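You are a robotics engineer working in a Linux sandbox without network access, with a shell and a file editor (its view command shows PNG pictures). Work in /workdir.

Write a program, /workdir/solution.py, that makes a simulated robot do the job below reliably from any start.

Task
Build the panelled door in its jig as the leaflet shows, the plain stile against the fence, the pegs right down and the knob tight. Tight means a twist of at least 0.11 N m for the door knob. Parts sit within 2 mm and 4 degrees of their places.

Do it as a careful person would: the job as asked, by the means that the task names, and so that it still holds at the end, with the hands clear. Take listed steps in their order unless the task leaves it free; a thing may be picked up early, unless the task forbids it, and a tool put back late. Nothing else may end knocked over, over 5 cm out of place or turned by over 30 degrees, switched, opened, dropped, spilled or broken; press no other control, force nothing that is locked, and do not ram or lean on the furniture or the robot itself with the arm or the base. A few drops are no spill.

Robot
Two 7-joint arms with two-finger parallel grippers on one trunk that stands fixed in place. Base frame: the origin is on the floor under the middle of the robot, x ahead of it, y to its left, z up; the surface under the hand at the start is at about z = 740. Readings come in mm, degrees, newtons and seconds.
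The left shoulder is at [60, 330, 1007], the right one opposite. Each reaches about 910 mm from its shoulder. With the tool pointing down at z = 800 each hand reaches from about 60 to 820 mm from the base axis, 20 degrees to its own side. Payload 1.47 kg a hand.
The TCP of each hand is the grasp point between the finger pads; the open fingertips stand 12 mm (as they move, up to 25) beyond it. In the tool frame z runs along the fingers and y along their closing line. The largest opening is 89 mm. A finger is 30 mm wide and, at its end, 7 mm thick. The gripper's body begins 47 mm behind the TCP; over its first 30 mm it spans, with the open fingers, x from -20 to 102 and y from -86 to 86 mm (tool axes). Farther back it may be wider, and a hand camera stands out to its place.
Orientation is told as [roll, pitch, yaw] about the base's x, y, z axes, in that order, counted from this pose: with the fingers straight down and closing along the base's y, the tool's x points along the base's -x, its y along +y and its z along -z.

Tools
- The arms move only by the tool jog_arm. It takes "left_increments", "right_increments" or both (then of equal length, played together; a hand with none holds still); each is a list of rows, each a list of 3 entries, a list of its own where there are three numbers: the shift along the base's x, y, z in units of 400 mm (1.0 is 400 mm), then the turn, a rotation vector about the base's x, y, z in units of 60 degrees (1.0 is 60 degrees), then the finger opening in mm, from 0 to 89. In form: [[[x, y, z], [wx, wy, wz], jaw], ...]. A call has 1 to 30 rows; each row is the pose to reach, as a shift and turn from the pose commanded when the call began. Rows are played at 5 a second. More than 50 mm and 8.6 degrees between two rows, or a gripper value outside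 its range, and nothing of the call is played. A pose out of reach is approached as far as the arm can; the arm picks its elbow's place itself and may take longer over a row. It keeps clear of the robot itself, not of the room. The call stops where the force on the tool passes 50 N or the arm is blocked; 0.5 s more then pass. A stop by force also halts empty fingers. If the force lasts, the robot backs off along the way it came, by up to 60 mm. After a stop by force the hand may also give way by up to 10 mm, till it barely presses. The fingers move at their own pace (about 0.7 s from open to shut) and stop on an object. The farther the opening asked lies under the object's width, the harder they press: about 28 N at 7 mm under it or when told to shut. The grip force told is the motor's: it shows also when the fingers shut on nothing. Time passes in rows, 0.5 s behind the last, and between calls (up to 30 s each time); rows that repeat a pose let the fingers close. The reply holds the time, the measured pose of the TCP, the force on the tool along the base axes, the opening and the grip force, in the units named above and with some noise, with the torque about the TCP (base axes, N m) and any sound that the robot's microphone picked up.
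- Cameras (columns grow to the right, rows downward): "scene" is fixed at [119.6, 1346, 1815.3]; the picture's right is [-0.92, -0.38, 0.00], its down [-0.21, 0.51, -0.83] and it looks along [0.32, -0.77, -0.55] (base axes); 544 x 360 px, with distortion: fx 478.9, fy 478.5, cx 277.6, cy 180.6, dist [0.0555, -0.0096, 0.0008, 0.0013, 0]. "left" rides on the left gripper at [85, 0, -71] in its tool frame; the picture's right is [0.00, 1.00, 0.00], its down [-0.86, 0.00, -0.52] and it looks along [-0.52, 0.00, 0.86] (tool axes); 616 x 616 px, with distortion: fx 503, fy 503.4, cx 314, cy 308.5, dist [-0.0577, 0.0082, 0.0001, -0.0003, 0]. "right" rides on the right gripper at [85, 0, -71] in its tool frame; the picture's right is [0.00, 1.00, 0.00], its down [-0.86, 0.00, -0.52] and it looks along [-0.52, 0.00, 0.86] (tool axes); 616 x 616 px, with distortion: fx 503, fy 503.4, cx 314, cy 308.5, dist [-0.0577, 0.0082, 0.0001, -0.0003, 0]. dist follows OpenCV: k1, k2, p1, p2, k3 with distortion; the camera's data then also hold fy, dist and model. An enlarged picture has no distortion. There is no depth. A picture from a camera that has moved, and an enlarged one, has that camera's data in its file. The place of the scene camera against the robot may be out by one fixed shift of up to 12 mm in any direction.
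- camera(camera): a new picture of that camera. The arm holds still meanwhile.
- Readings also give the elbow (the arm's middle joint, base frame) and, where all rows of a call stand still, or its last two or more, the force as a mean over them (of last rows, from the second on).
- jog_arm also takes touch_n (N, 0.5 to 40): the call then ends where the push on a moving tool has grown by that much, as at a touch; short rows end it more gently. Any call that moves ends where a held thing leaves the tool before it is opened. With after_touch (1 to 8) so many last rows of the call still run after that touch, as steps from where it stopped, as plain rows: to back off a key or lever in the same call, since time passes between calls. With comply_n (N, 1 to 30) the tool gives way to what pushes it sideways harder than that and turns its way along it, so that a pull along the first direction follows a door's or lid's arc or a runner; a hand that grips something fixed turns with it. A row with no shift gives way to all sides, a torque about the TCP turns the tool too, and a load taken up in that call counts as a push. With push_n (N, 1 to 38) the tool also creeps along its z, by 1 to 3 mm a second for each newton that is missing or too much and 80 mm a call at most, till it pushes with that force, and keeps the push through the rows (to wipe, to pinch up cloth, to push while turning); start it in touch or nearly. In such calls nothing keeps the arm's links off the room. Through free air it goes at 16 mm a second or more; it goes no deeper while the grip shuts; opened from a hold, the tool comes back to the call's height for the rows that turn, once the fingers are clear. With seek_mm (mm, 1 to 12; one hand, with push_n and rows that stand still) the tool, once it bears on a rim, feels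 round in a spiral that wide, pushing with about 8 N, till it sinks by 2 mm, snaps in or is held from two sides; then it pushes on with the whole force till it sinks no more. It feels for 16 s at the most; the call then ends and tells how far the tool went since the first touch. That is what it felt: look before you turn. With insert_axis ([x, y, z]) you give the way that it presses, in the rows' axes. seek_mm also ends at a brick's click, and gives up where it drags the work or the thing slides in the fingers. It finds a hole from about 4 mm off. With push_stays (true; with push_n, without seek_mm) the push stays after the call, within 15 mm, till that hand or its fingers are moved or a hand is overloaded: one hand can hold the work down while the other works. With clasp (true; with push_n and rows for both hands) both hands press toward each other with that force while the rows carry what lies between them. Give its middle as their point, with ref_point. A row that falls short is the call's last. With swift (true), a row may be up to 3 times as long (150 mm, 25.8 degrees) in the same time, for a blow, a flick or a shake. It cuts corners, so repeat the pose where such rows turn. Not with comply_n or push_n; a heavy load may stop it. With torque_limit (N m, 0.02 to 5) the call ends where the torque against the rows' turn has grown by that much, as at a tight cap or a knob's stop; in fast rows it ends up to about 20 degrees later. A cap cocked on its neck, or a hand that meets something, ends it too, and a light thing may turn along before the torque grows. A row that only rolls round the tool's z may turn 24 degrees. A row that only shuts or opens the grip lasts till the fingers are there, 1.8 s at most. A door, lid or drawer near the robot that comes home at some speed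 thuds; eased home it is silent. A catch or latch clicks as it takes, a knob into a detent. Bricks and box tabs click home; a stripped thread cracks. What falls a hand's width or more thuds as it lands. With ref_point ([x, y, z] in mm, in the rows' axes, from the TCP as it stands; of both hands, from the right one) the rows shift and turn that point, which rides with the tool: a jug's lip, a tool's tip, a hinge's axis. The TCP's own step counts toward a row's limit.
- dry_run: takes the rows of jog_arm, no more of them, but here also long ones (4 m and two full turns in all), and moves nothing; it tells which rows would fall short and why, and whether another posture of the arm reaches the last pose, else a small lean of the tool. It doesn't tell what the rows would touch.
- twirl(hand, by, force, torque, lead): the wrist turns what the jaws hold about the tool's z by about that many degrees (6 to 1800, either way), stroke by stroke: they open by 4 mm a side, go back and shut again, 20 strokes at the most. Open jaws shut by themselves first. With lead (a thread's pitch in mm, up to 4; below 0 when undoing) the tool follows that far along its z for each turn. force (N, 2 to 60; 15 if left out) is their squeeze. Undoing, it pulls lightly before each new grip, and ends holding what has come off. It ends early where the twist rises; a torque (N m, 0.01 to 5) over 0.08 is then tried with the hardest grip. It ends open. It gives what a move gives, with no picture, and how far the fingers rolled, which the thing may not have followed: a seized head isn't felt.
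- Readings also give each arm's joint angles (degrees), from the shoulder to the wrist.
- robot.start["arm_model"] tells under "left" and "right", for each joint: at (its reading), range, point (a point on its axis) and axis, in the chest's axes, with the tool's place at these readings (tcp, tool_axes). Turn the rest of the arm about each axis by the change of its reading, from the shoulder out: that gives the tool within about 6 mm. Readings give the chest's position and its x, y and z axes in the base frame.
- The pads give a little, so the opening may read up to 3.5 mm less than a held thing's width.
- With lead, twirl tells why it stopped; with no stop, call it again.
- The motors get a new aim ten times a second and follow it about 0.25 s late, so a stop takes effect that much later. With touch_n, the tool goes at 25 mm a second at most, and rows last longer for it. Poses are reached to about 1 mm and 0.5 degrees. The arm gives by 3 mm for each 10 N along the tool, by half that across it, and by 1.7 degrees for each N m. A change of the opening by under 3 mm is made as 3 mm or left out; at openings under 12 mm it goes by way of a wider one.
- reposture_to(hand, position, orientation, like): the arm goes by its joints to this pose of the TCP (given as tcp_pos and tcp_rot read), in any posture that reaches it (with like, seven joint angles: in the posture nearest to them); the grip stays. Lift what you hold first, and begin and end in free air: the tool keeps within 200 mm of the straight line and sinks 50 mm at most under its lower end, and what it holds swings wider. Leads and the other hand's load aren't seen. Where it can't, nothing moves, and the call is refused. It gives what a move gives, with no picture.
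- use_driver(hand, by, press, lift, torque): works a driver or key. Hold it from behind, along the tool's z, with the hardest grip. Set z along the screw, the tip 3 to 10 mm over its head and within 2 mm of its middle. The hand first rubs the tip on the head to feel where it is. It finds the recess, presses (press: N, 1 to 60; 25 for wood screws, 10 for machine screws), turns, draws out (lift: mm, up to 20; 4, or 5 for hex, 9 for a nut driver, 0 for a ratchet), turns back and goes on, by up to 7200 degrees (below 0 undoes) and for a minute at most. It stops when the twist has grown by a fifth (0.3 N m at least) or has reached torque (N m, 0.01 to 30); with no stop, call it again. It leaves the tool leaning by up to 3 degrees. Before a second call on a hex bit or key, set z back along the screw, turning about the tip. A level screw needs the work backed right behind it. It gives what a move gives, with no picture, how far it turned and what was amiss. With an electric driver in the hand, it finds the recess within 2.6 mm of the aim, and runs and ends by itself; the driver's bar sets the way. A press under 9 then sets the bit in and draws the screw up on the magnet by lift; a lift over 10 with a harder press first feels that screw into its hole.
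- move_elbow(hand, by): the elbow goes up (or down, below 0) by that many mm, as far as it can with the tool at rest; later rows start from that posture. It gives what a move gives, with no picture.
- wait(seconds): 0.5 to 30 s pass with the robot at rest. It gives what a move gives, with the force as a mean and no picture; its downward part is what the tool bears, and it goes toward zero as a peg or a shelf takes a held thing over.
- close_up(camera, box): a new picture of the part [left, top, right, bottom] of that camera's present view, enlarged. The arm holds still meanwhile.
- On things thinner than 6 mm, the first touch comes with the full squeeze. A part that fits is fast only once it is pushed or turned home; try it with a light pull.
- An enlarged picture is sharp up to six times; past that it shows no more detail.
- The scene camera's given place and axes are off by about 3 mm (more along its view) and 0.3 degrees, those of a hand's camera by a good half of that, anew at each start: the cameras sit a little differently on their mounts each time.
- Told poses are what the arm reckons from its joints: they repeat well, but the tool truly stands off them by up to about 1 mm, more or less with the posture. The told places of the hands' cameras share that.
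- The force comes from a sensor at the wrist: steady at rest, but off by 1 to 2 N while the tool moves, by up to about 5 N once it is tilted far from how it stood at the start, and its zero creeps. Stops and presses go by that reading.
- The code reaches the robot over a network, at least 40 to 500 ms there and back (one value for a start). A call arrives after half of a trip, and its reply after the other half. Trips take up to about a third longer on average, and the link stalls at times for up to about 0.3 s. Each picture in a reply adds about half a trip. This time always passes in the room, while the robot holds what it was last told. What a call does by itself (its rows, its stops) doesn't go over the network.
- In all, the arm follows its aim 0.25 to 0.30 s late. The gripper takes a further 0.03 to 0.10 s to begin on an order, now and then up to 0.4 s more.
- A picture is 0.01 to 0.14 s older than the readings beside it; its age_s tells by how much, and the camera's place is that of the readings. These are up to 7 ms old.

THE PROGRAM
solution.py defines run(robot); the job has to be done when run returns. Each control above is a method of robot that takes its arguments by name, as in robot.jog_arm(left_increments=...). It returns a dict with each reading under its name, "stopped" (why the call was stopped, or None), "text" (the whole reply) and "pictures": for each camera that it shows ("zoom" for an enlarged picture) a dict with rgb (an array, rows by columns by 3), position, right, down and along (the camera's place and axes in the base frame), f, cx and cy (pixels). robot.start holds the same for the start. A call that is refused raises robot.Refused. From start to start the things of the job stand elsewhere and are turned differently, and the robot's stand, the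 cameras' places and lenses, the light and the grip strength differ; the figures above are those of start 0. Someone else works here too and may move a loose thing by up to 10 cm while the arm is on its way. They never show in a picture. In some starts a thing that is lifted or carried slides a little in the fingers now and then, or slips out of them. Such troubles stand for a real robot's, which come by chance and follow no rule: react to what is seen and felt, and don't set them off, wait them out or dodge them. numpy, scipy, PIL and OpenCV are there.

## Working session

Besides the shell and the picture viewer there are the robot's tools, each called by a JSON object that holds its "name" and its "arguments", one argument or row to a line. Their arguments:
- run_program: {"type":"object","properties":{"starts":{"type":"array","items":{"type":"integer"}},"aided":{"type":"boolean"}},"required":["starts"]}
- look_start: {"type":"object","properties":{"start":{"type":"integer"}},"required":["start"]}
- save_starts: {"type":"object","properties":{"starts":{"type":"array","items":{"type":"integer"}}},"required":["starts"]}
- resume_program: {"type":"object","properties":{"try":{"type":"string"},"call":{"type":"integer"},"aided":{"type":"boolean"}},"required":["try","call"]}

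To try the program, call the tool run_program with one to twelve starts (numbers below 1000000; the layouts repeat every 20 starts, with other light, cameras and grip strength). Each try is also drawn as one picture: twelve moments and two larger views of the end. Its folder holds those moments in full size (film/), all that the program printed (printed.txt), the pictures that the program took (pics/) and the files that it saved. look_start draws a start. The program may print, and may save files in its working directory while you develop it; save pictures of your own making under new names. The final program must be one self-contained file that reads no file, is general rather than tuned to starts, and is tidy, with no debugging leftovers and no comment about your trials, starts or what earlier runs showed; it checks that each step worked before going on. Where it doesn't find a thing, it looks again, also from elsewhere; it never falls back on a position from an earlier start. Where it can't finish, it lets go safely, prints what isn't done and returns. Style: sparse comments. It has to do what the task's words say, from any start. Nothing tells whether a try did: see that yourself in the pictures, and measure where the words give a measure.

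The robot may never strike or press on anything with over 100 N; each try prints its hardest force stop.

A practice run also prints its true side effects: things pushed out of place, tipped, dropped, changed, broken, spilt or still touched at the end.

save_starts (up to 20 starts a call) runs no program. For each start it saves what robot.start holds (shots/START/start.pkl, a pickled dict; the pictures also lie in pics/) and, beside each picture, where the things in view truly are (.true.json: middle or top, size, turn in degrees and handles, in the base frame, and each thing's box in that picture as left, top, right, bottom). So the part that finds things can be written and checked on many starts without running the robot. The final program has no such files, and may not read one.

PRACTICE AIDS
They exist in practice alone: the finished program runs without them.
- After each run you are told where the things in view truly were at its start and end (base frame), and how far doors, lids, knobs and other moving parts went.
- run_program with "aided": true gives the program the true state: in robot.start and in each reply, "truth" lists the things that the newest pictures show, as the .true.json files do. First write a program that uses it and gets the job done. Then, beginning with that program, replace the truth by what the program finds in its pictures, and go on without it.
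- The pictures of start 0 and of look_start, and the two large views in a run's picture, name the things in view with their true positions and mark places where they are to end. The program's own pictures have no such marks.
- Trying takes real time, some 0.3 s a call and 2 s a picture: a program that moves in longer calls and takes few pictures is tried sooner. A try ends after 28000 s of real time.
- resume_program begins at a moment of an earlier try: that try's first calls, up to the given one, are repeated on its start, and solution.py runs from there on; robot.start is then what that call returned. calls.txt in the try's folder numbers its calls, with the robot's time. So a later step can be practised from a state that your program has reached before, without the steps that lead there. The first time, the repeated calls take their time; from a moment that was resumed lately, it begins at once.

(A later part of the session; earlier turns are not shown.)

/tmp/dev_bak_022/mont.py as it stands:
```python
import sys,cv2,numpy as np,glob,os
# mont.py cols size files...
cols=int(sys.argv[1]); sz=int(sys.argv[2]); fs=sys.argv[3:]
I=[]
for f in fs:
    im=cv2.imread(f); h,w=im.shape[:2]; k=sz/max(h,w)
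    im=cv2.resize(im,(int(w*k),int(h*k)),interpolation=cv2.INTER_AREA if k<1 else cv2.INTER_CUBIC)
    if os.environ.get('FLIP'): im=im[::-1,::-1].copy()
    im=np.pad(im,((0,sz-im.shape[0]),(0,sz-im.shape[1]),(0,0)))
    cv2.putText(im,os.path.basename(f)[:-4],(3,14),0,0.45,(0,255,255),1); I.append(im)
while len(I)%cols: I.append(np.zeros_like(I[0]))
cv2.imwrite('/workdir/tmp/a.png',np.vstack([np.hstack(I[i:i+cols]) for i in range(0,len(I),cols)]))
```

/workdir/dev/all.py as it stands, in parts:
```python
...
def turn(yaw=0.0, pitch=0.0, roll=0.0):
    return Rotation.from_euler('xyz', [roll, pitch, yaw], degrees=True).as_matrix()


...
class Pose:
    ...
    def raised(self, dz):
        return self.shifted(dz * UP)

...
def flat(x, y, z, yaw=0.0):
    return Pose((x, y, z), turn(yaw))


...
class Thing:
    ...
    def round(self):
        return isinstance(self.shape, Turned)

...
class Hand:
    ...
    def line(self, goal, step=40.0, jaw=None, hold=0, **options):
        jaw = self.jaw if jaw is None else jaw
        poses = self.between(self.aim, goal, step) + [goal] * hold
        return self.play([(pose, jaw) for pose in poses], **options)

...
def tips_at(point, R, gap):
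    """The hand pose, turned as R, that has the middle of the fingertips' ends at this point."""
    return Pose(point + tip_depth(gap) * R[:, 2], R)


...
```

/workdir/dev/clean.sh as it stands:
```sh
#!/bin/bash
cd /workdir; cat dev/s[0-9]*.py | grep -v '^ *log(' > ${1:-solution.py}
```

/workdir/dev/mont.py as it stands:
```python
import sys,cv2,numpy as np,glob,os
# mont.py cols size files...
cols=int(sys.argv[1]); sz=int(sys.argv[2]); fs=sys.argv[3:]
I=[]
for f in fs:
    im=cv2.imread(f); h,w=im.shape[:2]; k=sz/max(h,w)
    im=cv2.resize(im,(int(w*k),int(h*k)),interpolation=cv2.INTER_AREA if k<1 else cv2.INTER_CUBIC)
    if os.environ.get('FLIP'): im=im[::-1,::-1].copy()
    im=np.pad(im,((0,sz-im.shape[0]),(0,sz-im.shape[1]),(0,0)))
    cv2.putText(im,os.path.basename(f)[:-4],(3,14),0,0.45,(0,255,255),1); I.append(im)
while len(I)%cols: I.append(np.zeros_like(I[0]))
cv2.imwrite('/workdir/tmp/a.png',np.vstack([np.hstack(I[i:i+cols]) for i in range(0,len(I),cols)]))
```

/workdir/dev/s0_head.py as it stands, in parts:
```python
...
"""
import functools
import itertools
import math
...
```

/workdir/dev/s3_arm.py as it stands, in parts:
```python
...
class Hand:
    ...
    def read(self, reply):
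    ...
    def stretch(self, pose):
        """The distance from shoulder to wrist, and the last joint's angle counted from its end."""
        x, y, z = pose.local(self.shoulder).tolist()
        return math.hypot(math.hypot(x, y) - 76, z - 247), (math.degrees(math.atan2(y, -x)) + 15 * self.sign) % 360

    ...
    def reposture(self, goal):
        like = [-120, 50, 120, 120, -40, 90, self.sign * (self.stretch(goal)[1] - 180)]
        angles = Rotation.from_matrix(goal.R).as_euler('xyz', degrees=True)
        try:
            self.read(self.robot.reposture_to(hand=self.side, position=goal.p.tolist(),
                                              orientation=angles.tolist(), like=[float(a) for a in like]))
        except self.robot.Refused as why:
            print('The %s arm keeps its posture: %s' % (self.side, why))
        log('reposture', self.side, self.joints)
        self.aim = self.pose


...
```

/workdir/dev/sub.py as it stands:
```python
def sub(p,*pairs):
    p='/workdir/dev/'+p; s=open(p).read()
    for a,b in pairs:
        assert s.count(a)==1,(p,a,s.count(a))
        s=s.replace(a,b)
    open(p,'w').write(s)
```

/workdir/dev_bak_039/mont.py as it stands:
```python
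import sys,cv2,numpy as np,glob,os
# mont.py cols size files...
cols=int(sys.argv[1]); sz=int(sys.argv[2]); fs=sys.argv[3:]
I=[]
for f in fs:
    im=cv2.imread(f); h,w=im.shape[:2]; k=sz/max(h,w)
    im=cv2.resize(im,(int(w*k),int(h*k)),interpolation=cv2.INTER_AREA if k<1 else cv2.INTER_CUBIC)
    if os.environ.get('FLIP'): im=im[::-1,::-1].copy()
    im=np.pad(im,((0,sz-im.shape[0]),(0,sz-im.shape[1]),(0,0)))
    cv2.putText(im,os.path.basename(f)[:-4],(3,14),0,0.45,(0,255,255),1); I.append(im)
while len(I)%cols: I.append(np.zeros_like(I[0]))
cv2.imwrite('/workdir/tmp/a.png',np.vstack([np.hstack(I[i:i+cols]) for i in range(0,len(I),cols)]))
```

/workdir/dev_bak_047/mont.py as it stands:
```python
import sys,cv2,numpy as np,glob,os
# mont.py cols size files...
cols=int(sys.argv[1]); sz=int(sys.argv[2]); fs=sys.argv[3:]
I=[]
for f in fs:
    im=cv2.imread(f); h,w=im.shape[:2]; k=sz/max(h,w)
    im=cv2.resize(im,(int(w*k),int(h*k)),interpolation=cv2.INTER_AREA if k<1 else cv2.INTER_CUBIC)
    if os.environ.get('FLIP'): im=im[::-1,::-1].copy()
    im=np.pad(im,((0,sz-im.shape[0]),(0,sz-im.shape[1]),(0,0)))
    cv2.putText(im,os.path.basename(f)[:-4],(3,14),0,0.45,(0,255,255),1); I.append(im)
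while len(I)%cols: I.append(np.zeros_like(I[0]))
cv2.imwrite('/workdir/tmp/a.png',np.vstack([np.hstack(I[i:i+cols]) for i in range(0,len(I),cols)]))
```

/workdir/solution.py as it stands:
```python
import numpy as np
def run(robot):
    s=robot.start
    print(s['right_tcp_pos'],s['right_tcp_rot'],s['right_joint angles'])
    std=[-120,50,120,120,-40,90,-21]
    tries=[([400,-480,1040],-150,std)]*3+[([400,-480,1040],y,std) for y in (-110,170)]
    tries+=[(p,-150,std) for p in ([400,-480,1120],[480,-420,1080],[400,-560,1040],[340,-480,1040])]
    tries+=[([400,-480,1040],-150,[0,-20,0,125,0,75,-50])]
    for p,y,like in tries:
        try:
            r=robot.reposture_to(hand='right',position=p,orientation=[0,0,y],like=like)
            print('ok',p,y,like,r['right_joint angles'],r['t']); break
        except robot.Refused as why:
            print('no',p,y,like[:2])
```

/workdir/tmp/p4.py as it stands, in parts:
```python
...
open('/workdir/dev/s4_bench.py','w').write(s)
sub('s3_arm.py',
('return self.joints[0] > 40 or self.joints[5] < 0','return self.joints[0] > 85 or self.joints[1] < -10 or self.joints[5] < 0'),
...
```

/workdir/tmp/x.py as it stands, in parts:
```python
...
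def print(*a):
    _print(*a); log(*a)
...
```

```bash
cd /workdir; grep -n -A13 "def reposture" dev/s3_arm.py; cd dev; python - <<'E'
from sub import sub
sub('s3_arm.py',("""        like = [-120, 50, 120, 120, -40, 90, self.sign * (self.stretch(goal)[1] - 180)]
        angles = Rotation.from_matrix(goal.R).as_euler('xyz', degrees=True)
        try:
            self.read(self.robot.reposture_to(hand=self.side, position=goal.p.tolist(),
                                              orientation=angles.tolist(), like=[float(a) for a in like]))
        except self.robot.Refused as why:
            print('The %s arm keeps its posture: %s' % (self.side, why))
""","""        like = [-120, 50, 120, 120, -40, 90, self.sign * (self.stretch(goal)[1] - 180)]
        angles = Rotation.from_matrix(goal.R).as_euler('xyz', degrees=True)
        # The arm's search for a way may fail once and succeed the next time.
        for _ in range(5):
            with contextlib.suppress(self.robot.Refused):
                self.read(self.robot.reposture_to(hand=self.side, position=goal.p.tolist(),
                                                  orientation=angles.tolist(), like=[float(a) for a in like]))
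                break
"""))
sub('s0_head.py',("import functools\n","import contextlib\nimport functools\n"))
E
cd ..; dev/clean.sh; python dev/lint.py solution.py; python -m py_compile solution.py; grep -n -A14 "def reposture" solution.py; wc -l solution.py; grep -n "open(\|print(" solution.py
```

```text
122:    def reposture(self, goal):
123-        like = [-120, 50, 120, 120, -40, 90, self.sign * (self.stretch(goal)[1] - 180)]
124-        angles = Rotation.from_matrix(goal.R).as_euler('xyz', degrees=True)
125-        try:
126-            self.read(self.robot.reposture_to(hand=self.side, position=goal.p.tolist(),
127-                                              orientation=angles.tolist(), like=[float(a) for a in like]))
128-        except self.robot.Refused as why:
129-            print('The %s arm keeps its posture: %s' % (self.side, why))
130-        log('reposture', self.side, self.joints)
131-        self.aim = self.pose
132-
133-
134-def eye_pose(target, yaw, slant, distance, high=0.0):
135-    """The hand pose whose camera looks slant degrees off the vertical, with target high degrees above its middle."""
undefined set()
long 0 120
961:    def reposture(self, goal):
962-        like = [-120, 50, 120, 120, -40, 90, self.sign * (self.stretch(goal)[1] - 180)]
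963-        angles = Rotation.from_matrix(goal.R).as_euler('xyz', degrees=True)
964-        # The arm's search for a way may fail once and succeed the next time.
965-        for _ in range(5):
966-            with contextlib.suppress(self.robot.Refused):
967-                self.read(self.robot.reposture_to(hand=self.side, position=goal.p.tolist(),
968-                                                  orientation=angles.tolist(), like=[float(a) for a in like]))
969-                break
970-        self.aim = self.pose
971-
972-
973-def eye_pose(target, yaw, slant, distance, high=0.0):
974-    """The hand pose whose camera looks slant degrees off the vertical, with target high degrees above its middle."""
975-    R = turn(yaw, LENS_TILT - slant)
1947 solution.py
1515:                print('The %s could not be put aside: %s.' % (thing.kind, why))
1934:                print('Trying again: %s.' % why)
1941:        print('The door is built.')
1943:        print('Not finished: %s. Not done: %s.' % (why, ', '.join(step.kind for step in door.undone())))
```

{"name": "run_program", "arguments": {
  "starts": [166,167,168,169,170,171,172,173,174,175,176,177]
}}

```text
start 166: the program ran to its end; ended at 990 s after 434 calls; force stops 0; side effects: none; picture: runs/052_start166/film.png
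truly, at the start (base frame, mm): plain stile middle [478.0, 208.0, 749.0], turned -4.0 degrees; knob stile middle [490.0, -178.0, 755.0], turned 179.0 degrees; muntin middle [654.0, -495.0, 749.0], turned 178.0 degrees; door rail middle [570.0, 308.0, 749.0], turned 109.0 degrees; door panel middle [601.0, 473.0, 748.0], turned 80.0 degrees; door rail middle [521.0, -288.0, 749.0], turned -86.0 degrees; door panel middle [500.0, -369.0, 748.0], turned -2.0 degrees; walnut peg middle [481.0, 528.0, 760.0], turned -83.0 degrees; walnut peg middle [526.0, 475.0, 760.0], turned -114.0 degrees; walnut peg middle [380.0, 330.0, 764.0], turned -90.0 degrees; walnut peg middle [380.0, 290.0, 764.0], turned -90.0 degrees; door knob middle [466.0, -229.0, 754.0], turned -177.0 degrees; leaflet middle [802.0, -61.0, 873.0], turned -97.0 degrees
truly, at the end (base frame, mm): plain stile middle [585.0, -1.0, 761.0], turned -90.0 degrees; knob stile middle [425.0, -1.0, 767.0], turned 90.0 degrees; muntin middle [505.0, -1.0, 761.0], turned -90.0 degrees; door rail middle [505.0, 109.0, 761.0], turned 90.0 degrees; door panel middle [466.0, -1.0, 760.0], turned 90.0 degrees; door rail middle [505.0, -111.0, 761.0], turned -90.0 degrees; door panel middle [544.0, -1.0, 760.0], turned 90.0 degrees; walnut peg middle [430.0, 108.0, 772.0], turned -146.0 degrees; walnut peg middle [580.0, -110.0, 772.0], turned -169.0 degrees; walnut peg middle [580.0, 108.0, 772.0], turned -123.0 degrees; walnut peg middle [430.0, -110.0, 772.0], turned -123.0 degrees; door knob middle [423.0, -1.0, 784.0], turned -176.0 degrees; leaflet middle [802.0, -61.0, 873.0], turned -97.0 degrees
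Trying again: the knob stile is no longer between the fingers.
Trying again: the knob does not find its seat.
The door is built.

start 167: the program ran to its end; ended at 832 s after 319 calls; force stops 0; side effects: none; picture: runs/052_start167/film.png
truly, at the start (base frame, mm): plain stile middle [496.0, 276.0, 749.0], turned 0.0 degrees; knob stile middle [619.0, -176.0, 755.0], turned -1.0 degrees; muntin middle [515.0, -370.0, 749.0], turned 4.0 degrees; door rail middle [512.0, 338.0, 749.0], turned 91.0 degrees; door panel middle [584.0, 447.0, 748.0], turned 25.0 degrees; door rail middle [625.0, -455.0, 749.0], turned 80.0 degrees; door panel middle [610.0, -251.0, 748.0], turned -3.0 degrees; walnut peg middle [463.0, 410.0, 760.0], turned -88.0 degrees; walnut peg middle [380.0, 420.0, 764.0], turned -90.0 degrees; walnut peg middle [380.0, 380.0, 764.0], turned -90.0 degrees; walnut peg middle [380.0, 340.0, 764.0], turned -90.0 degrees; door knob middle [390.0, -195.0, 754.0], turned 139.0 degrees; leaflet middle [825.0, 101.0, 873.0], turned -94.0 degrees
truly, at the end (base frame, mm): plain stile middle [585.0, 49.0, 761.0], turned -90.0 degrees; knob stile middle [425.0, 50.0, 767.0], turned 90.0 degrees; muntin middle [505.0, 49.0, 761.0], turned 90.0 degrees; door rail middle [505.0, -61.0, 761.0], turned -90.0 degrees; door panel middle [466.0, 49.0, 760.0], turned -90.0 degrees; door rail middle [505.0, 159.0, 761.0], turned 90.0 degrees; door panel middle [544.0, 49.0, 760.0], turned 90.0 degrees; walnut peg middle [430.0, 159.0, 772.0], turned -124.0 degrees; walnut peg middle [580.0, -60.0, 772.0], turned -147.0 degrees; walnut peg middle [580.0, 158.0, 772.0], turned -124.0 degrees; walnut peg middle [430.0, -59.0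, 772.0], turned -146.0 degrees; door knob middle [423.0, 50.0, 784.0], turned 169.0 degrees; leaflet middle [825.0, 101.0, 873.0], turned -94.0 degrees
Trying again: the plain stile is not where it was.
Trying again: the peg is no longer between the fingers.
The door is built.

start 168: the program ran to its end; ended at 931 s after 317 calls; force stops 0; side effects: none; picture: runs/052_start168/film.png
truly, at the start (base frame, mm): plain stile middle [528.0, 200.0, 749.0], turned 172.0 degrees; knob stile middle [393.0, -207.0, 755.0], turned 178.0 degrees; muntin middle [368.0, -501.0, 749.0], turned 156.0 degrees; door rail middle [501.0, 278.0, 749.0], turned 88.0 degrees; door panel middle [474.0, 414.0, 748.0], turned -36.0 degrees; door rail middle [503.0, -280.0, 749.0], turned -94.0 degrees; door panel middle [499.0, -355.0, 748.0], turned 0.0 degrees; walnut peg middle [313.0, 454.0, 760.0], turned 109.0 degrees; walnut peg middle [330.0, 370.0, 764.0], turned -90.0 degrees; walnut peg middle [330.0, 330.0, 764.0], turned -90.0 degrees; walnut peg middle [330.0, 290.0, 764.0], turned -90.0 degrees; door knob middle [365.0, -365.0, 754.0], turned 123.0 degrees
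truly, at the end (base frame, mm): plain stile middle [535.0, 0.0, 761.0], turned -90.0 degrees; knob stile middle [375.0, 0.0, 767.0], turned 90.0 degrees; muntin middle [455.0, 0.0, 761.0], turned -90.0 degrees; door rail middle [455.0, 110.0, 761.0], turned 90.0 degrees; door panel middle [493.0, 0.0, 760.0], turned -90.0 degrees; door rail middle [455.0, -110.0, 761.0], turned -90.0 degrees; door panel middle [416.0, 1.0, 760.0], turned 90.0 degrees; walnut peg middle [380.0, -109.0, 772.0], turned 11.0 degrees; walnut peg middle [530.0, 109.0, 772.0], turned -123.0 degrees; walnut peg middle [380.0, 109.0, 772.0], turned -123.0 degrees; walnut peg middle [530.0, -109.0, 772.0], turned -123.0 degrees; door knob middle [373.0, 0.0, 784.0], turned -177.0 degrees; leaflet middle [775.0, 47.0, 873.0], turned -90.0 degrees
The door is built.

start 169: the program ran to its end; ended at 766 s after 315 calls; force stops 0; side effects: none; picture: runs/052_start169/film.png
truly, at the start (base frame, mm): plain stile middle [547.0, 265.0, 749.0], turned 1.0 degrees; knob stile middle [527.0, -168.0, 755.0], turned -2.0 degrees; muntin middle [542.0, -384.0, 749.0], turned 6.0 degrees; door rail middle [635.0, 335.0, 749.0], turned 90.0 degrees; door panel middle [774.0, 467.0, 748.0], turned 126.0 degrees; door rail middle [622.0, -233.0, 749.0], turned -88.0 degrees; door panel middle [652.0, -310.0, 748.0], turned 0.0 degrees; walnut peg middle [548.0, 532.0, 760.0], turned -114.0 degrees; walnut peg middle [480.0, 420.0, 764.0], turned -90.0 degrees; walnut peg middle [480.0, 380.0, 764.0], turned -90.0 degrees; walnut peg middle [480.0, 340.0, 764.0], turned -90.0 degrees; door knob middle [508.0, -302.0, 754.0], turned 8.0 degrees
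truly, at the end (base frame, mm): plain stile middle [685.0, 50.0, 761.0], turned -90.0 degrees; knob stile middle [525.0, 50.0, 767.0], turned 90.0 degrees; muntin middle [605.0, 50.0, 761.0], turned 90.0 degrees; door rail middle [605.0, 160.0, 761.0], turned 90.0 degrees; door panel middle [566.0, 50.0, 760.0], turned 90.0 degrees; door rail middle [605.0, -60.0, 761.0], turned -90.0 degrees; door panel middle [644.0, 50.0, 760.0], turned 90.0 degrees; walnut peg middle [530.0, -59.0, 772.0], turned -169.0 degrees; walnut peg middle [680.0, 159.0, 772.0], turned -123.0 degrees; walnut peg middle [530.0, 159.0, 772.0], turned -124.0 degrees; walnut peg middle [680.0, -59.0, 772.0], turned -124.0 degrees; door knob middle [523.0, 50.0, 784.0], turned 40.0 degrees; leaflet middle [898.0, -9.0, 873.0], turned -98.0 degrees
Trying again: the rail is not where it was.
The door is built.

start 170: the program ran to its end; ended at 878 s after 311 calls; force stops 0; side effects: none; picture: runs/052_start170/film.png
truly, at the start (base frame, mm): plain stile middle [660.0, 153.0, 749.0], turned 3.0 degrees; knob stile middle [614.0, -248.0, 755.0], turned 1.0 degrees; muntin middle [595.0, -545.0, 749.0], turned 142.0 degrees; door rail middle [669.0, 230.0, 749.0], turned 93.0 degrees; door panel middle [659.0, 378.0, 748.0], turned -70.0 degrees; door rail middle [679.0, -324.0, 749.0], turned -82.0 degrees; door panel middle [695.0, -408.0, 748.0], turned -3.0 degrees; walnut peg middle [542.0, 391.0, 760.0], turned -160.0 degrees; walnut peg middle [530.0, 320.0, 764.0], turned -90.0 degrees; walnut peg middle [530.0, 280.0, 764.0], turned -90.0 degrees; walnut peg middle [516.0, 207.0, 760.0], turned 46.0 degrees; door knob middle [516.0, -324.0, 754.0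], turned -70.0 degrees
truly, at the end (base frame, mm): plain stile middle [735.0, -50.0, 761.0], turned -90.0 degrees; knob stile middle [575.0, -50.0, 767.0], turned 90.0 degrees; muntin middle [655.0, -49.0, 761.0], turned -90.0 degrees; door rail middle [655.0, 60.0, 761.0], turned 90.0 degrees; door panel middle [694.0, -50.0, 760.0], turned -90.0 degrees; door rail middle [655.0, -160.0, 761.0], turned -90.0 degrees; door panel middle [616.0, -49.0, 760.0], turned 90.0 degrees; walnut peg middle [730.0, 59.0, 772.0], turned -169.0 degrees; walnut peg middle [580.0, 60.0, 772.0], turned -124.0 degrees; walnut peg middle [580.0, -158.0, 772.0], turned -124.0 degrees; walnut peg middle [730.0, -159.0, 772.0], turned 11.0 degrees; door knob middle [573.0, -50.0, 784.0], turned -38.0 degrees; leaflet middle [931.0, 38.0, 873.0], turned -93.0 degrees
Trying again: the rail is no longer between the fingers.
The door is built.

start 171: the program ran to its end; ended at 843 s after 331 calls; force stops 0; side effects: none; picture: runs/052_start171/film.png
truly, at the start (base frame, mm): plain stile middle [597.0, 270.0, 749.0], turned 2.0 degrees; knob stile middle [604.0, -156.0, 755.0], turned 1.0 degrees; muntin middle [604.0, -420.0, 749.0], turned 87.0 degrees; door rail middle [657.0, 344.0, 749.0], turned 91.0 degrees; door panel middle [692.0, 457.0, 748.0], turned 151.0 degrees; door rail middle [572.0, -249.0, 749.0], turned -95.0 degrees; door panel middle [790.0, -305.0, 748.0], turned -178.0 degrees; walnut peg middle [565.0, 510.0, 760.0], turned 6.0 degrees; walnut peg middle [480.0, 420.0, 764.0], turned -90.0 degrees; walnut peg middle [480.0, 380.0, 764.0], turned -90.0 degrees; walnut peg middle [480.0, 340.0, 764.0], turned -90.0 degrees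; door knob middle [439.0, -287.0, 754.0], turned 74.0 degrees
truly, at the end (base frame, mm): plain stile middle [685.0, 50.0, 761.0], turned -90.0 degrees; knob stile middle [525.0, 50.0, 767.0], turned 90.0 degrees; muntin middle [605.0, 50.0, 761.0], turned 90.0 degrees; door rail middle [605.0, 160.0, 761.0], turned 90.0 degrees; door panel middle [644.0, 50.0, 760.0], turned 90.0 degrees; door rail middle [605.0, -60.0, 761.0], turned -90.0 degrees; door panel middle [566.0, 50.0, 760.0], turned -90.0 degrees; walnut peg middle [530.0, -59.0, 772.0], turned -56.0 degrees; walnut peg middle [680.0, 159.0, 772.0], turned -124.0 degrees; walnut peg middle [530.0, 159.0, 772.0], turned -124.0 degrees; walnut peg middle [680.0, -59.0, 772.0], turned -124.0 degrees; door knob middle [523.0, 50.0, 784.0], turned 104.0 degrees; leaflet middle [928.0, 74.0, 873.0], turned -78.0 degrees
Trying again: the plain stile is no longer between the fingers.
Trying again: the knob stile is no longer between the fingers.
The door is built.

start 172: the program ran to its end; ended at 939 s after 376 calls; force stops 0; side effects: none; picture: runs/052_start172/film.png
truly, at the start (base frame, mm): plain stile middle [541.0, 310.0, 749.0], turned -3.0 degrees; knob stile middle [559.0, -130.0, 755.0], turned -162.0 degrees; muntin middle [638.0, -381.0, 749.0], turned 41.0 degrees; door rail middle [632.0, 380.0, 749.0], turned -87.0 degrees; door panel middle [644.0, 549.0, 748.0], turned 43.0 degrees; door rail middle [382.0, 69.0, 749.0], turned 177.0 degrees; door panel middle [597.0, -255.0, 748.0], turned -3.0 degrees; walnut peg middle [602.0, 426.0, 760.0], turned 158.0 degrees; walnut peg middle [430.0, 470.0, 764.0], turned -90.0 degrees; walnut peg middle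 [430.0, 430.0, 764.0], turned -90.0 degrees; walnut peg middle [430.0, 390.0, 764.0], turned -90.0 degrees; door knob middle [422.0, -255.0, 754.0], turned -119.0 degrees
truly, at the end (base frame, mm): plain stile middle [635.0, 100.0, 761.0], turned -90.0 degrees; knob stile middle [476.0, 100.0, 767.0], turned 90.0 degrees; muntin middle [555.0, 101.0, 761.0], turned 90.0 degrees; door rail middle [555.0, 211.0, 761.0], turned 90.0 degrees; door panel middle [516.0, 101.0, 760.0], turned -90.0 degrees; door rail middle [555.0, -9.0, 761.0], turned -90.0 degrees; door panel middle [593.0, 101.0, 760.0], turned 90.0 degrees; walnut peg middle [480.0, -8.0, 772.0], turned 101.0 degrees; walnut peg middle [630.0, -9.0, 772.0], turned -147.0 degrees; walnut peg middle [630.0, 209.0, 772.0], turned -124.0 degrees; walnut peg middle [480.0, 210.0, 772.0], turned 34.0 degrees; door knob middle [474.0, 100.0, 784.0], turned -74.0 degrees; leaflet middle [870.0, 149.0, 873.0], turned -82.0 degrees
Trying again: the plain stile is no longer between the fingers.
Trying again: the panel is no longer between the fingers.
Trying again: the peg is no longer between the fingers.
The door is built.

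start 173: the program ran to its end; ended at 851 s after 319 calls; force stops 0; side effects: none; picture: runs/052_start173/film.png
truly, at the start (base frame, mm): plain stile middle [525.0, 260.0, 749.0], turned 9.0 degrees; knob stile middle [655.0, -154.0, 755.0], turned -1.0 degrees; muntin middle [629.0, -458.0, 749.0], turned 122.0 degrees; door rail middle [575.0, 349.0, 749.0], turned 91.0 degrees; door panel middle [659.0, 444.0, 748.0], turned 3.0 degrees; door rail middle [604.0, -221.0, 749.0], turned -91.0 degrees; door panel middle [548.0, -311.0, 748.0], turned -5.0 degrees; walnut peg middle [430.0, 460.0, 764.0], turned -90.0 degrees; walnut peg middle [430.0, 420.0, 764.0], turned -90.0 degrees; walnut peg middle [430.0, 380.0, 764.0], turned -90.0 degrees; walnut peg middle [430.0, 340.0, 764.0], turned -90.0 degrees; door knob middle [405.0, -191.0, 754.0], turned 83.0 degrees
truly, at the end (base frame, mm): plain stile middle [635.0, 51.0, 761.0], turned -90.0 degrees; knob stile middle [475.0, 51.0, 767.0], turned 90.0 degrees; muntin middle [556.0, 51.0, 761.0], turned -90.0 degrees; door rail middle [555.0, 161.0, 761.0], turned 90.0 degrees; door panel middle [595.0, 51.0, 760.0], turned -90.0 degrees; door rail middle [555.0, -59.0, 761.0], turned -90.0 degrees; door panel middle [516.0, 50.0, 760.0], turned 90.0 degrees; walnut peg middle [480.0, -58.0, 772.0], turned -146.0 degrees; walnut peg middle [630.0, 160.0, 772.0], turned -120.0 degrees; walnut peg middle [480.0, 160.0, 772.0], turned -124.0 degrees; walnut peg middle [630.0, -58.0, 772.0], turned -121.0 degrees; door knob middle [473.0, 51.0, 784.0], turned 114.0 degrees; leaflet middle [845.0, 153.0, 873.0], turned -80.0 degrees
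Trying again: the rail is no longer between the fingers.
Trying again: the peg has moved.
The door is built.

start 174: the program ran to its end; ended at 831 s after 320 calls; force stops 0; side effects: none; picture: runs/052_start174/film.png
truly, at the start (base frame, mm): plain stile middle [551.0, 320.0, 749.0], turned 0.0 degrees; knob stile middle [535.0, -117.0, 755.0], turned 4.0 degrees; muntin middle [556.0, -404.0, 749.0], turned -39.0 degrees; door rail middle [561.0, 396.0, 749.0], turned 98.0 degrees; door panel middle [587.0, 540.0, 748.0], turned 143.0 degrees; door rail middle [535.0, -185.0, 749.0], turned -90.0 degrees; door panel middle [540.0, -266.0, 748.0], turned 0.0 degrees; walnut peg middle [343.0, 592.0, 760.0], turned -166.0 degrees; walnut peg middle [380.0, 470.0, 764.0], turned -90.0 degrees; walnut peg middle [380.0, 430.0, 764.0], turned -90.0 degrees; walnut peg middle [380.0, 390.0, 764.0], turned -90.0 degrees; door knob middle [340.0, -276.0, 754.0], turned 7.0 degrees; leaflet middle [824.0, 159.0, 873.0], turned -81.0 degrees
truly, at the end (base frame, mm): plain stile middle [585.0, 100.0, 761.0], turned -90.0 degrees; knob stile middle [425.0, 100.0, 767.0], turned 90.0 degrees; muntin middle [505.0, 100.0, 761.0], turned 90.0 degrees; door rail middle [505.0, 210.0, 761.0], turned 90.0 degrees; door panel middle [543.0, 101.0, 760.0], turned 90.0 degrees; door rail middle [505.0, -9.0, 761.0], turned -90.0 degrees; door panel middle [466.0, 100.0, 760.0], turned 90.0 degrees; walnut peg middle [430.0, -8.0, 772.0], turned 101.0 degrees; walnut peg middle [580.0, -9.0, 772.0], turned -147.0 degrees; walnut peg middle [580.0, 209.0, 772.0], turned -123.0 degrees; walnut peg middle [430.0, 210.0, 772.0], turned -123.0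 degrees; door knob middle [423.0, 100.0, 784.0], turned 39.0 degrees; leaflet middle [824.0, 159.0, 873.0], turned -81.0 degrees
The door is built.

start 175: the program ran to its end; ended at 801 s after 301 calls; force stops 0; side effects: none; picture: runs/052_start175/film.png
truly, at the start (base frame, mm): plain stile middle [649.0, 302.0, 749.0], turned 5.0 degrees; knob stile middle [606.0, -112.0, 755.0], turned -2.0 degrees; muntin middle [783.0, -384.0, 749.0], turned -156.0 degrees; door rail middle [769.0, 377.0, 749.0], turned 94.0 degrees; door panel middle [762.0, 482.0, 748.0], turned -4.0 degrees; door rail middle [685.0, -185.0, 749.0], turned -90.0 degrees; door panel middle [710.0, -252.0, 748.0], turned -1.0 degrees; walnut peg middle [530.0, 510.0, 764.0], turned -90.0 degrees; walnut peg middle [530.0, 470.0, 764.0], turned -90.0 degrees; walnut peg middle [530.0, 430.0, 764.0], turned -90.0 degrees; walnut peg middle [530.0, 390.0, 764.0], turned -90.0 degrees; door knob middle [551.0, -206.0, 754.0], turned 151.0 degrees
truly, at the end (base frame, mm): plain stile middle [735.0, 99.0, 761.0], turned -90.0 degrees; knob stile middle [576.0, 100.0, 767.0], turned 90.0 degrees; muntin middle [656.0, 99.0, 761.0], turned -90.0 degrees; door rail middle [655.0, 210.0, 761.0], turned 90.0 degrees; door panel middle [617.0, 99.0, 760.0], turned -90.0 degrees; door rail middle [655.0, -11.0, 761.0], turned -90.0 degrees; door panel middle [694.0, 100.0, 760.0], turned 90.0 degrees; walnut peg middle [730.0, 208.0, 772.0], turned -124.0 degrees; walnut peg middle [580.0, -9.0, 772.0], turned -146.0 degrees; walnut peg middle [580.0, 209.0, 772.0], turned -123.0 degrees; walnut peg middle [730.0, -10.0, 772.0], turned -124.0 degrees; door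 knob middle [574.0, 100.0, 784.0], turned -177.0 degrees
The door is built.

start 176: the program ran to its end; ended at 865 s after 336 calls; force stops 0; side effects: none; picture: runs/052_start176/film.png
truly, at the start (base frame, mm): plain stile middle [478.0, 206.0, 749.0], turned 2.0 degrees; knob stile middle [544.0, -197.0, 755.0], turned 0.0 degrees; muntin middle [579.0, -489.0, 749.0], turned 138.0 degrees; door rail middle [522.0, 288.0, 749.0], turned 98.0 degrees; door panel middle [530.0, 396.0, 748.0], turned -13.0 degrees; door rail middle [544.0, -263.0, 749.0], turned -86.0 degrees; door panel middle [531.0, -362.0, 748.0], turned 4.0 degrees; walnut peg middle [380.0, 410.0, 764.0], turned -90.0 degrees; walnut peg middle [380.0, 370.0, 764.0], turned -90.0 degrees; walnut peg middle [380.0, 330.0, 764.0], turned -90.0 degrees; walnut peg middle [380.0, 290.0, 764.0], turned -90.0 degrees; door knob middle [334.0, -219.0, 754.0], turned -114.0 degrees
truly, at the end (base frame, mm): plain stile middle [585.0, 0.0, 761.0], turned -90.0 degrees; knob stile middle [425.0, 1.0, 767.0], turned 90.0 degrees; muntin middle [505.0, 1.0, 761.0], turned -90.0 degrees; door rail middle [505.0, 111.0, 761.0], turned 90.0 degrees; door panel middle [544.0, 0.0, 760.0], turned -90.0 degrees; door rail middle [505.0, -109.0, 761.0], turned -90.0 degrees; door panel middle [467.0, 1.0, 760.0], turned 90.0 degrees; walnut peg middle [430.0, -108.0, 772.0], turned -147.0 degrees; walnut peg middle [580.0, 109.0, 772.0], turned -124.0 degrees; walnut peg middle [430.0, 110.0, 772.0], turned -123.0 degrees; walnut peg middle [580.0, -109.0, 772.0], turned -124.0 degrees; door knob middle [423.0, 1.0, 784.0], turned -53.0 degrees; leaflet middle [774.0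, 135.0, 873.0], turned -84.0 degrees
Trying again: the knob stile is not where it was.
The door is built.

start 177: the program ran to its end; ended at 747 s after 298 calls; force stops 0; side effects: none; picture: runs/052_start177/film.png
truly, at the start (base frame, mm): plain stile middle [643.0, 214.0, 749.0], turned -180.0 degrees; knob stile middle [690.0, -213.0, 755.0], turned 2.0 degrees; muntin middle [692.0, -497.0, 749.0], turned -154.0 degrees; door rail middle [476.0, 447.0, 749.0], turned -169.0 degrees; door panel middle [792.0, 340.0, 748.0], turned 169.0 degrees; door rail middle [592.0, -283.0, 749.0], turned -82.0 degrees; door panel middle [703.0, -369.0, 748.0], turned 4.0 degrees; walnut peg middle [702.0, 486.0, 760.0], turned 153.0 degrees; walnut peg middle [530.0, 370.0, 764.0], turned -90.0 degrees; walnut peg middle [530.0, 330.0, 764.0], turned -90.0 degrees; walnut peg middle [530.0, 290.0, 764.0], turned -90.0 degrees; door knob middle [544.0, -358.0, 754.0], turned -8.0 degrees
truly, at the end (base frame, mm): plain stile middle [735.0, 0.0, 761.0], turned -90.0 degrees; knob stile middle [575.0, 0.0, 767.0], turned 90.0 degrees; muntin middle [655.0, -1.0, 761.0], turned -90.0 degrees; door rail middle [655.0, 109.0, 761.0], turned 90.0 degrees; door panel middle [617.0, -1.0, 760.0], turned 90.0 degrees; door rail middle [655.0, -110.0, 761.0], turned -90.0 degrees; door panel middle [694.0, 0.0, 760.0], turned 90.0 degrees; walnut peg middle [730.0, 109.0, 772.0], turned 124.0 degrees; walnut peg middle [580.0, 108.0, 772.0], turned -124.0 degrees; walnut peg middle [580.0, -110.0, 772.0], turned -123.0 degrees; walnut peg middle [730.0, -109.0, 772.0], turned -124.0 degrees; door knob middle [573.0, 0.0, 784.0], turned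 23.0 degrees; leaflet middle [957.0, 10.0, 873.0], turned -87.0 degrees
The door is built.
```

```bash
cd /workdir; cp solution.py dev/final_052.py; cmp solution.py runs/052_start166/solution.py && echo same; ls runs/052_start166/pics/*.png | tail -14 | xargs -n1 basename | tr '\n' ' '; echo; grep -n "camera\|twirl" runs/052_start166/calls.txt | tail -24 | cut -d: -f2 | tr '\n' ';'; tail -1 runs/052_start166/calls.txt; python dev/mont.py 3 480 $(ls runs/052_start166/pics/*.png | tail -8 | head -6)
```

```text
same
284_left.png 290_left.png 301_right.png 306_right.png 411_right.png 415_left.png 420_left.png 447_left.png 450_left.png 460_left.png 462_left.png 472_left.png 474_left.png 485_left.png 
219 494.0 s camera;228 509.2 s camera;233 519.2 s camera;243 538.1 s camera;249 549.2 s camera;259 568.0 s camera;264 576.8 s camera;365 712.1 s camera;368 721.0 s camera;373 729.4 s camera;378 763.8 s twirl;380 792.4 s twirl;382 820.9 s twirl;384 849.8 s twirl;386 878.4 s twirl;388 907.2 s twirl;390 920.0 s twirl;396 928.5 s camera;399 934.9 s camera;409 951.3 s camera;411 953.5 s camera;421 970.0 s camera;423 972.2 s camera;433 988.5 s camera;434 989.7 s jog_arm
```

View /workdir/tmp/a.png

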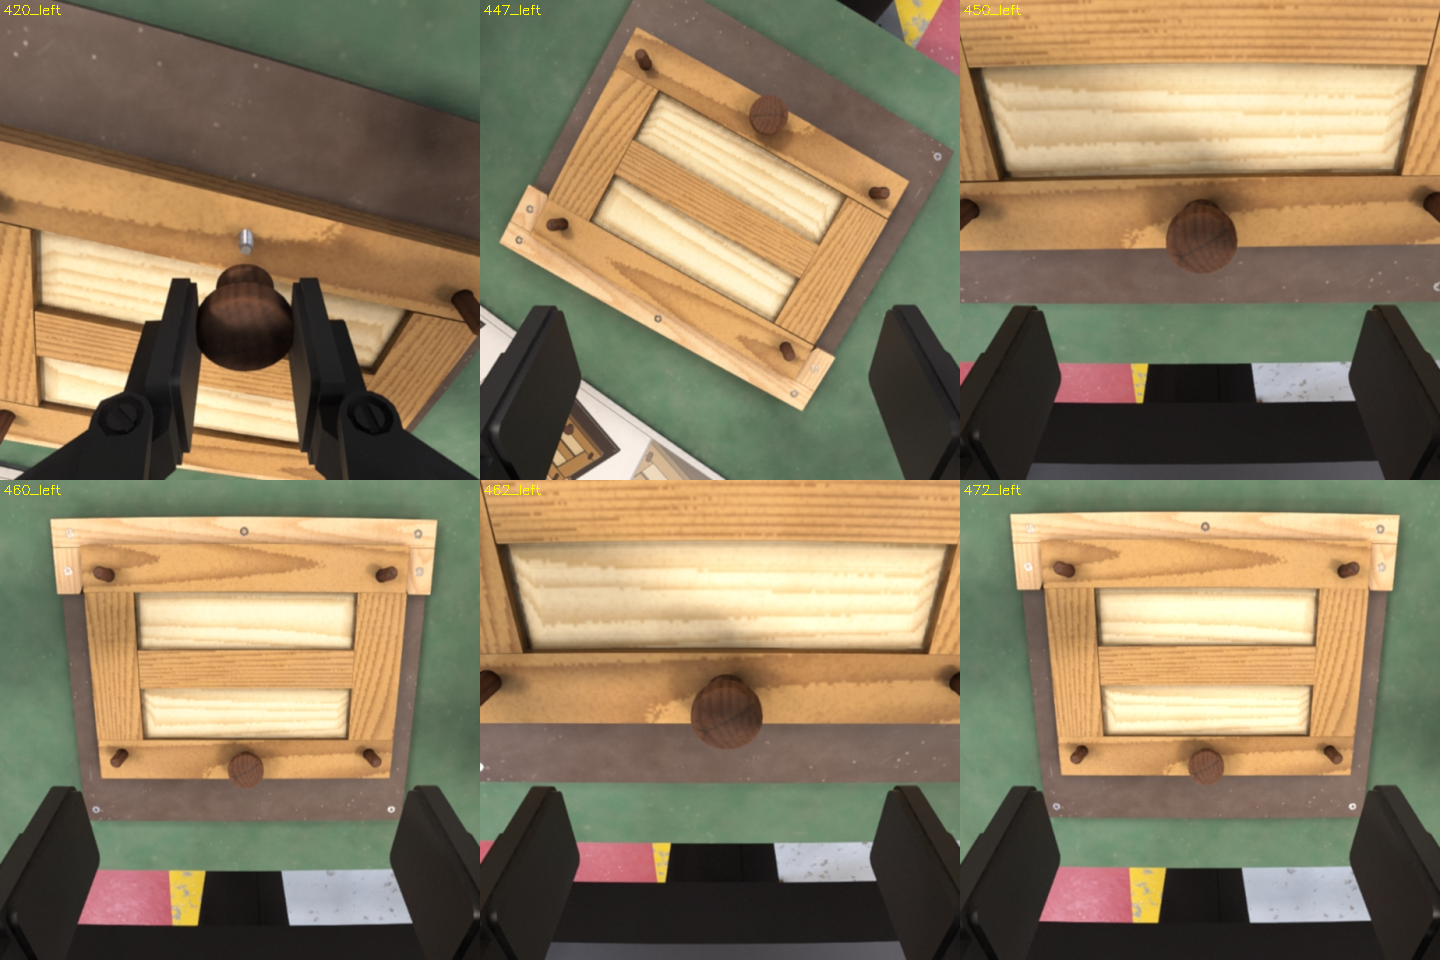

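View /workdir/runs/052_start166/film.png

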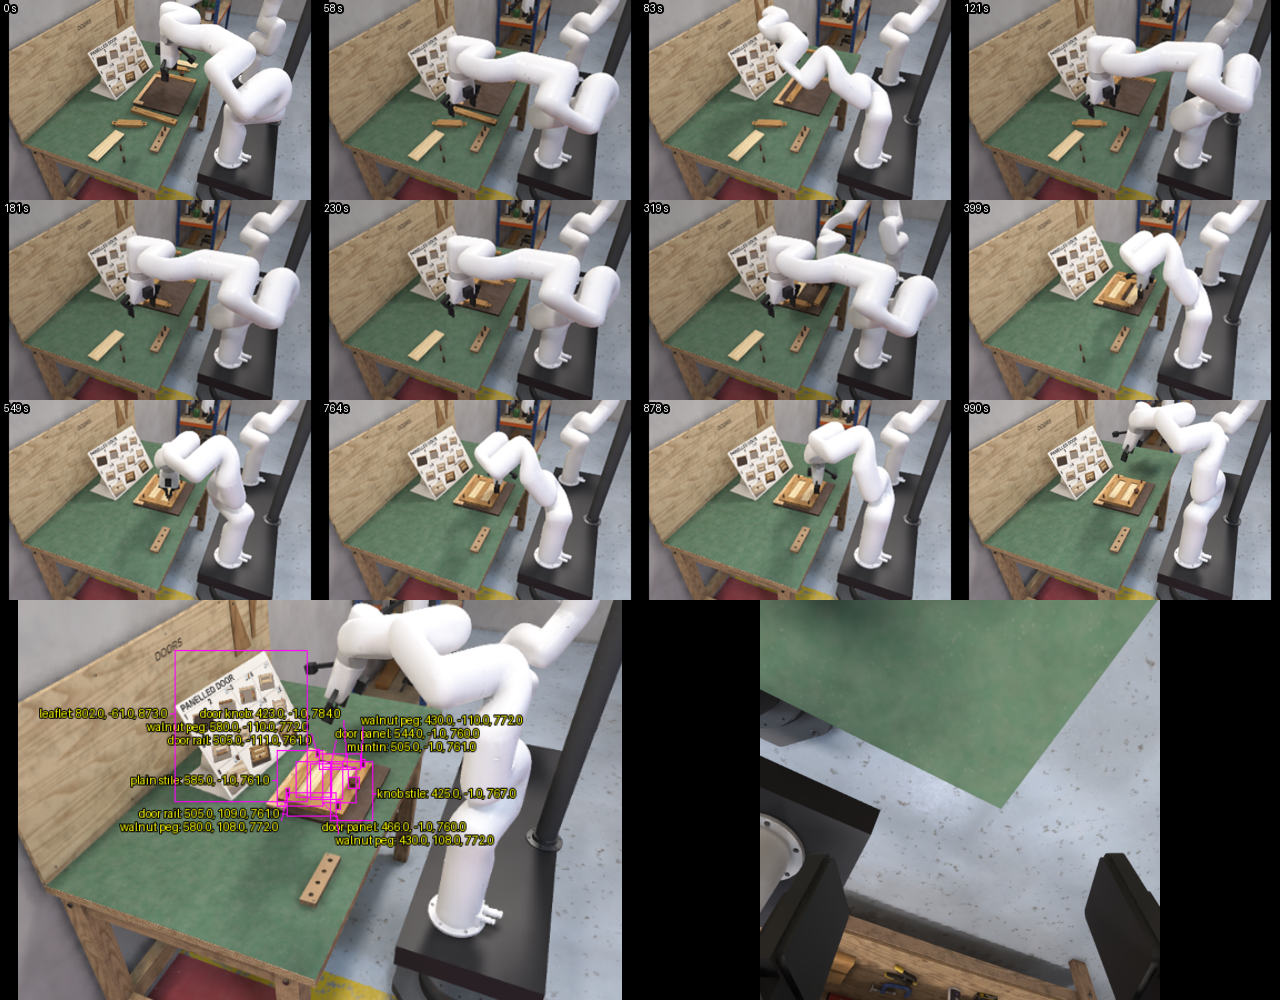

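```bash
cd /workdir; python dev/mont.py 2 520 runs/052_start166/pics/301_right.png runs/052_start166/pics/306_right.png; tail -1 runs/052_start177/calls.txt; cat dev/final_052.py > solution.py; cat >> solution.py <<'E'


def run(robot):
    hands = [Hand(robot, 'left'), Hand(robot, 'right')]
    hand = min(hands, key=lambda h: abs(h.pose.p[1]))
    x, y = (423, -1) if hand.pose.p[0] < 580 else (573, 0)
    at = tips_at(vec(x, y, 782), turn(hand.pose.yaw), 30)
    hand.line(at.raised(60), jaw=50, hold=2)
    hand.line(at, step=5.0, touch_n=4.0)
    hand.line(hand.aim, jaw=0, hold=3)
    zero, out = hand.moment[2], []
    for k in range(1, 21):
        hand.line(at * flat(0, 0, 0, k), hold=1)
        out.append(round(hand.moment[2] - zero, 2))
    print(hand.side, 'gap', hand.gap, 'undoing twist by degree', [float(v) for v in out])
E
```

```text
298 746.9 s jog_arm
```

{"name": "resume_program", "arguments": {
  "try": "052_start166",
  "call": 434
}}

```text
start 166: the program crashed; ended at 990 s after 0 calls; force stops 0; side effects: none; picture: runs/053_start166/film.png
truly, at the start (base frame, mm): plain stile middle [478.0, 208.0, 749.0], turned -4.0 degrees; knob stile middle [490.0, -178.0, 755.0], turned 179.0 degrees; muntin middle [654.0, -495.0, 749.0], turned 178.0 degrees; door rail middle [570.0, 308.0, 749.0], turned 109.0 degrees; door panel middle [601.0, 473.0, 748.0], turned 80.0 degrees; door rail middle [521.0, -288.0, 749.0], turned -86.0 degrees; door panel middle [500.0, -369.0, 748.0], turned -2.0 degrees; walnut peg middle [481.0, 528.0, 760.0], turned -83.0 degrees; walnut peg middle [526.0, 475.0, 760.0], turned -114.0 degrees; walnut peg middle [380.0, 330.0, 764.0], turned -90.0 degrees; walnut peg middle [380.0, 290.0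, 764.0], turned -90.0 degrees; door knob middle [466.0, -229.0, 754.0], turned -177.0 degrees; leaflet middle [802.0, -61.0, 873.0], turned -97.0 degrees
truly, at the end (base frame, mm): plain stile middle [585.0, -1.0, 761.0], turned -90.0 degrees; knob stile middle [425.0, -1.0, 767.0], turned 90.0 degrees; muntin middle [505.0, -1.0, 761.0], turned -90.0 degrees; door rail middle [505.0, 109.0, 761.0], turned 90.0 degrees; door panel middle [466.0, -1.0, 760.0], turned 90.0 degrees; door rail middle [505.0, -111.0, 761.0], turned -90.0 degrees; door panel middle [544.0, -1.0, 760.0], turned 90.0 degrees; walnut peg middle [430.0, 108.0, 772.0], turned -146.0 degrees; walnut peg middle [580.0, -110.0, 772.0], turned -169.0 degrees; walnut peg middle [580.0, 108.0, 772.0], turned -123.0 degrees; walnut peg middle [430.0, -110.0, 772.0], turned -123.0 degrees; door knob middle [423.0, -1.0, 784.0], turned -176.0 degrees; leaflet middle [802.0, -61.0, 873.0], turned -97.0 degrees
Traceback (most recent call last):
  File "solution.py", line 1951, in run
    hands = [Hand(robot, 'left'), Hand(robot, 'right')]
             ~~~~^^^^^^^^^^^^^^^
  File "solution.py", line 856, in __init__
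    view = View(robot.start['pictures'][side], self.pose, self.gap)
                ~~~~~~~~~~~~~~~~~~~~~~~^^^^^^
KeyError: 'left'
```

{"name": "resume_program", "arguments": {
  "try": "052_start177",
  "call": 298
}}

```text
start 177: the program crashed; ended at 747 s after 0 calls; force stops 0; side effects: none; picture: runs/054_start177/film.png
truly, at the start (base frame, mm): plain stile middle [643.0, 214.0, 749.0], turned -180.0 degrees; knob stile middle [690.0, -213.0, 755.0], turned 2.0 degrees; muntin middle [692.0, -497.0, 749.0], turned -154.0 degrees; door rail middle [476.0, 447.0, 749.0], turned -169.0 degrees; door panel middle [792.0, 340.0, 748.0], turned 169.0 degrees; door rail middle [592.0, -283.0, 749.0], turned -82.0 degrees; door panel middle [703.0, -369.0, 748.0], turned 4.0 degrees; walnut peg middle [702.0, 486.0, 760.0], turned 153.0 degrees; walnut peg middle [530.0, 370.0, 764.0], turned -90.0 degrees; walnut peg middle [530.0, 330.0, 764.0], turned -90.0 degrees; walnut peg middle [530.0, 290.0, 764.0], turned -90.0 degrees; door knob middle [544.0, -358.0, 754.0], turned -8.0 degrees
truly, at the end (base frame, mm): plain stile middle [735.0, 0.0, 761.0], turned -90.0 degrees; knob stile middle [575.0, 0.0, 767.0], turned 90.0 degrees; muntin middle [655.0, -1.0, 761.0], turned -90.0 degrees; door rail middle [655.0, 109.0, 761.0], turned 90.0 degrees; door panel middle [617.0, -1.0, 760.0], turned 90.0 degrees; door rail middle [655.0, -110.0, 761.0], turned -90.0 degrees; door panel middle [694.0, 0.0, 760.0], turned 90.0 degrees; walnut peg middle [730.0, 109.0, 772.0], turned 124.0 degrees; walnut peg middle [580.0, 108.0, 772.0], turned -124.0 degrees; walnut peg middle [580.0, -110.0, 772.0], turned -123.0 degrees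; walnut peg middle [730.0, -109.0, 772.0], turned -124.0 degrees; door knob middle [573.0, 0.0, 784.0], turned 23.0 degrees; leaflet middle [957.0, 10.0, 873.0], turned -87.0 degrees
Traceback (most recent call last):
  File "solution.py", line 1951, in run
    hands = [Hand(robot, 'left'), Hand(robot, 'right')]
             ~~~~^^^^^^^^^^^^^^^
  File "solution.py", line 856, in __init__
    view = View(robot.start['pictures'][side], self.pose, self.gap)
                ~~~~~~~~~~~~~~~~~~~~~~~^^^^^^
KeyError: 'left'
```

```bash
cd /workdir; cp solution.py tmp/undo_test.py; cp dev/final_052.py solution.py; cmp solution.py runs/052_start177/solution.py && echo restored
```

```text
restored
```

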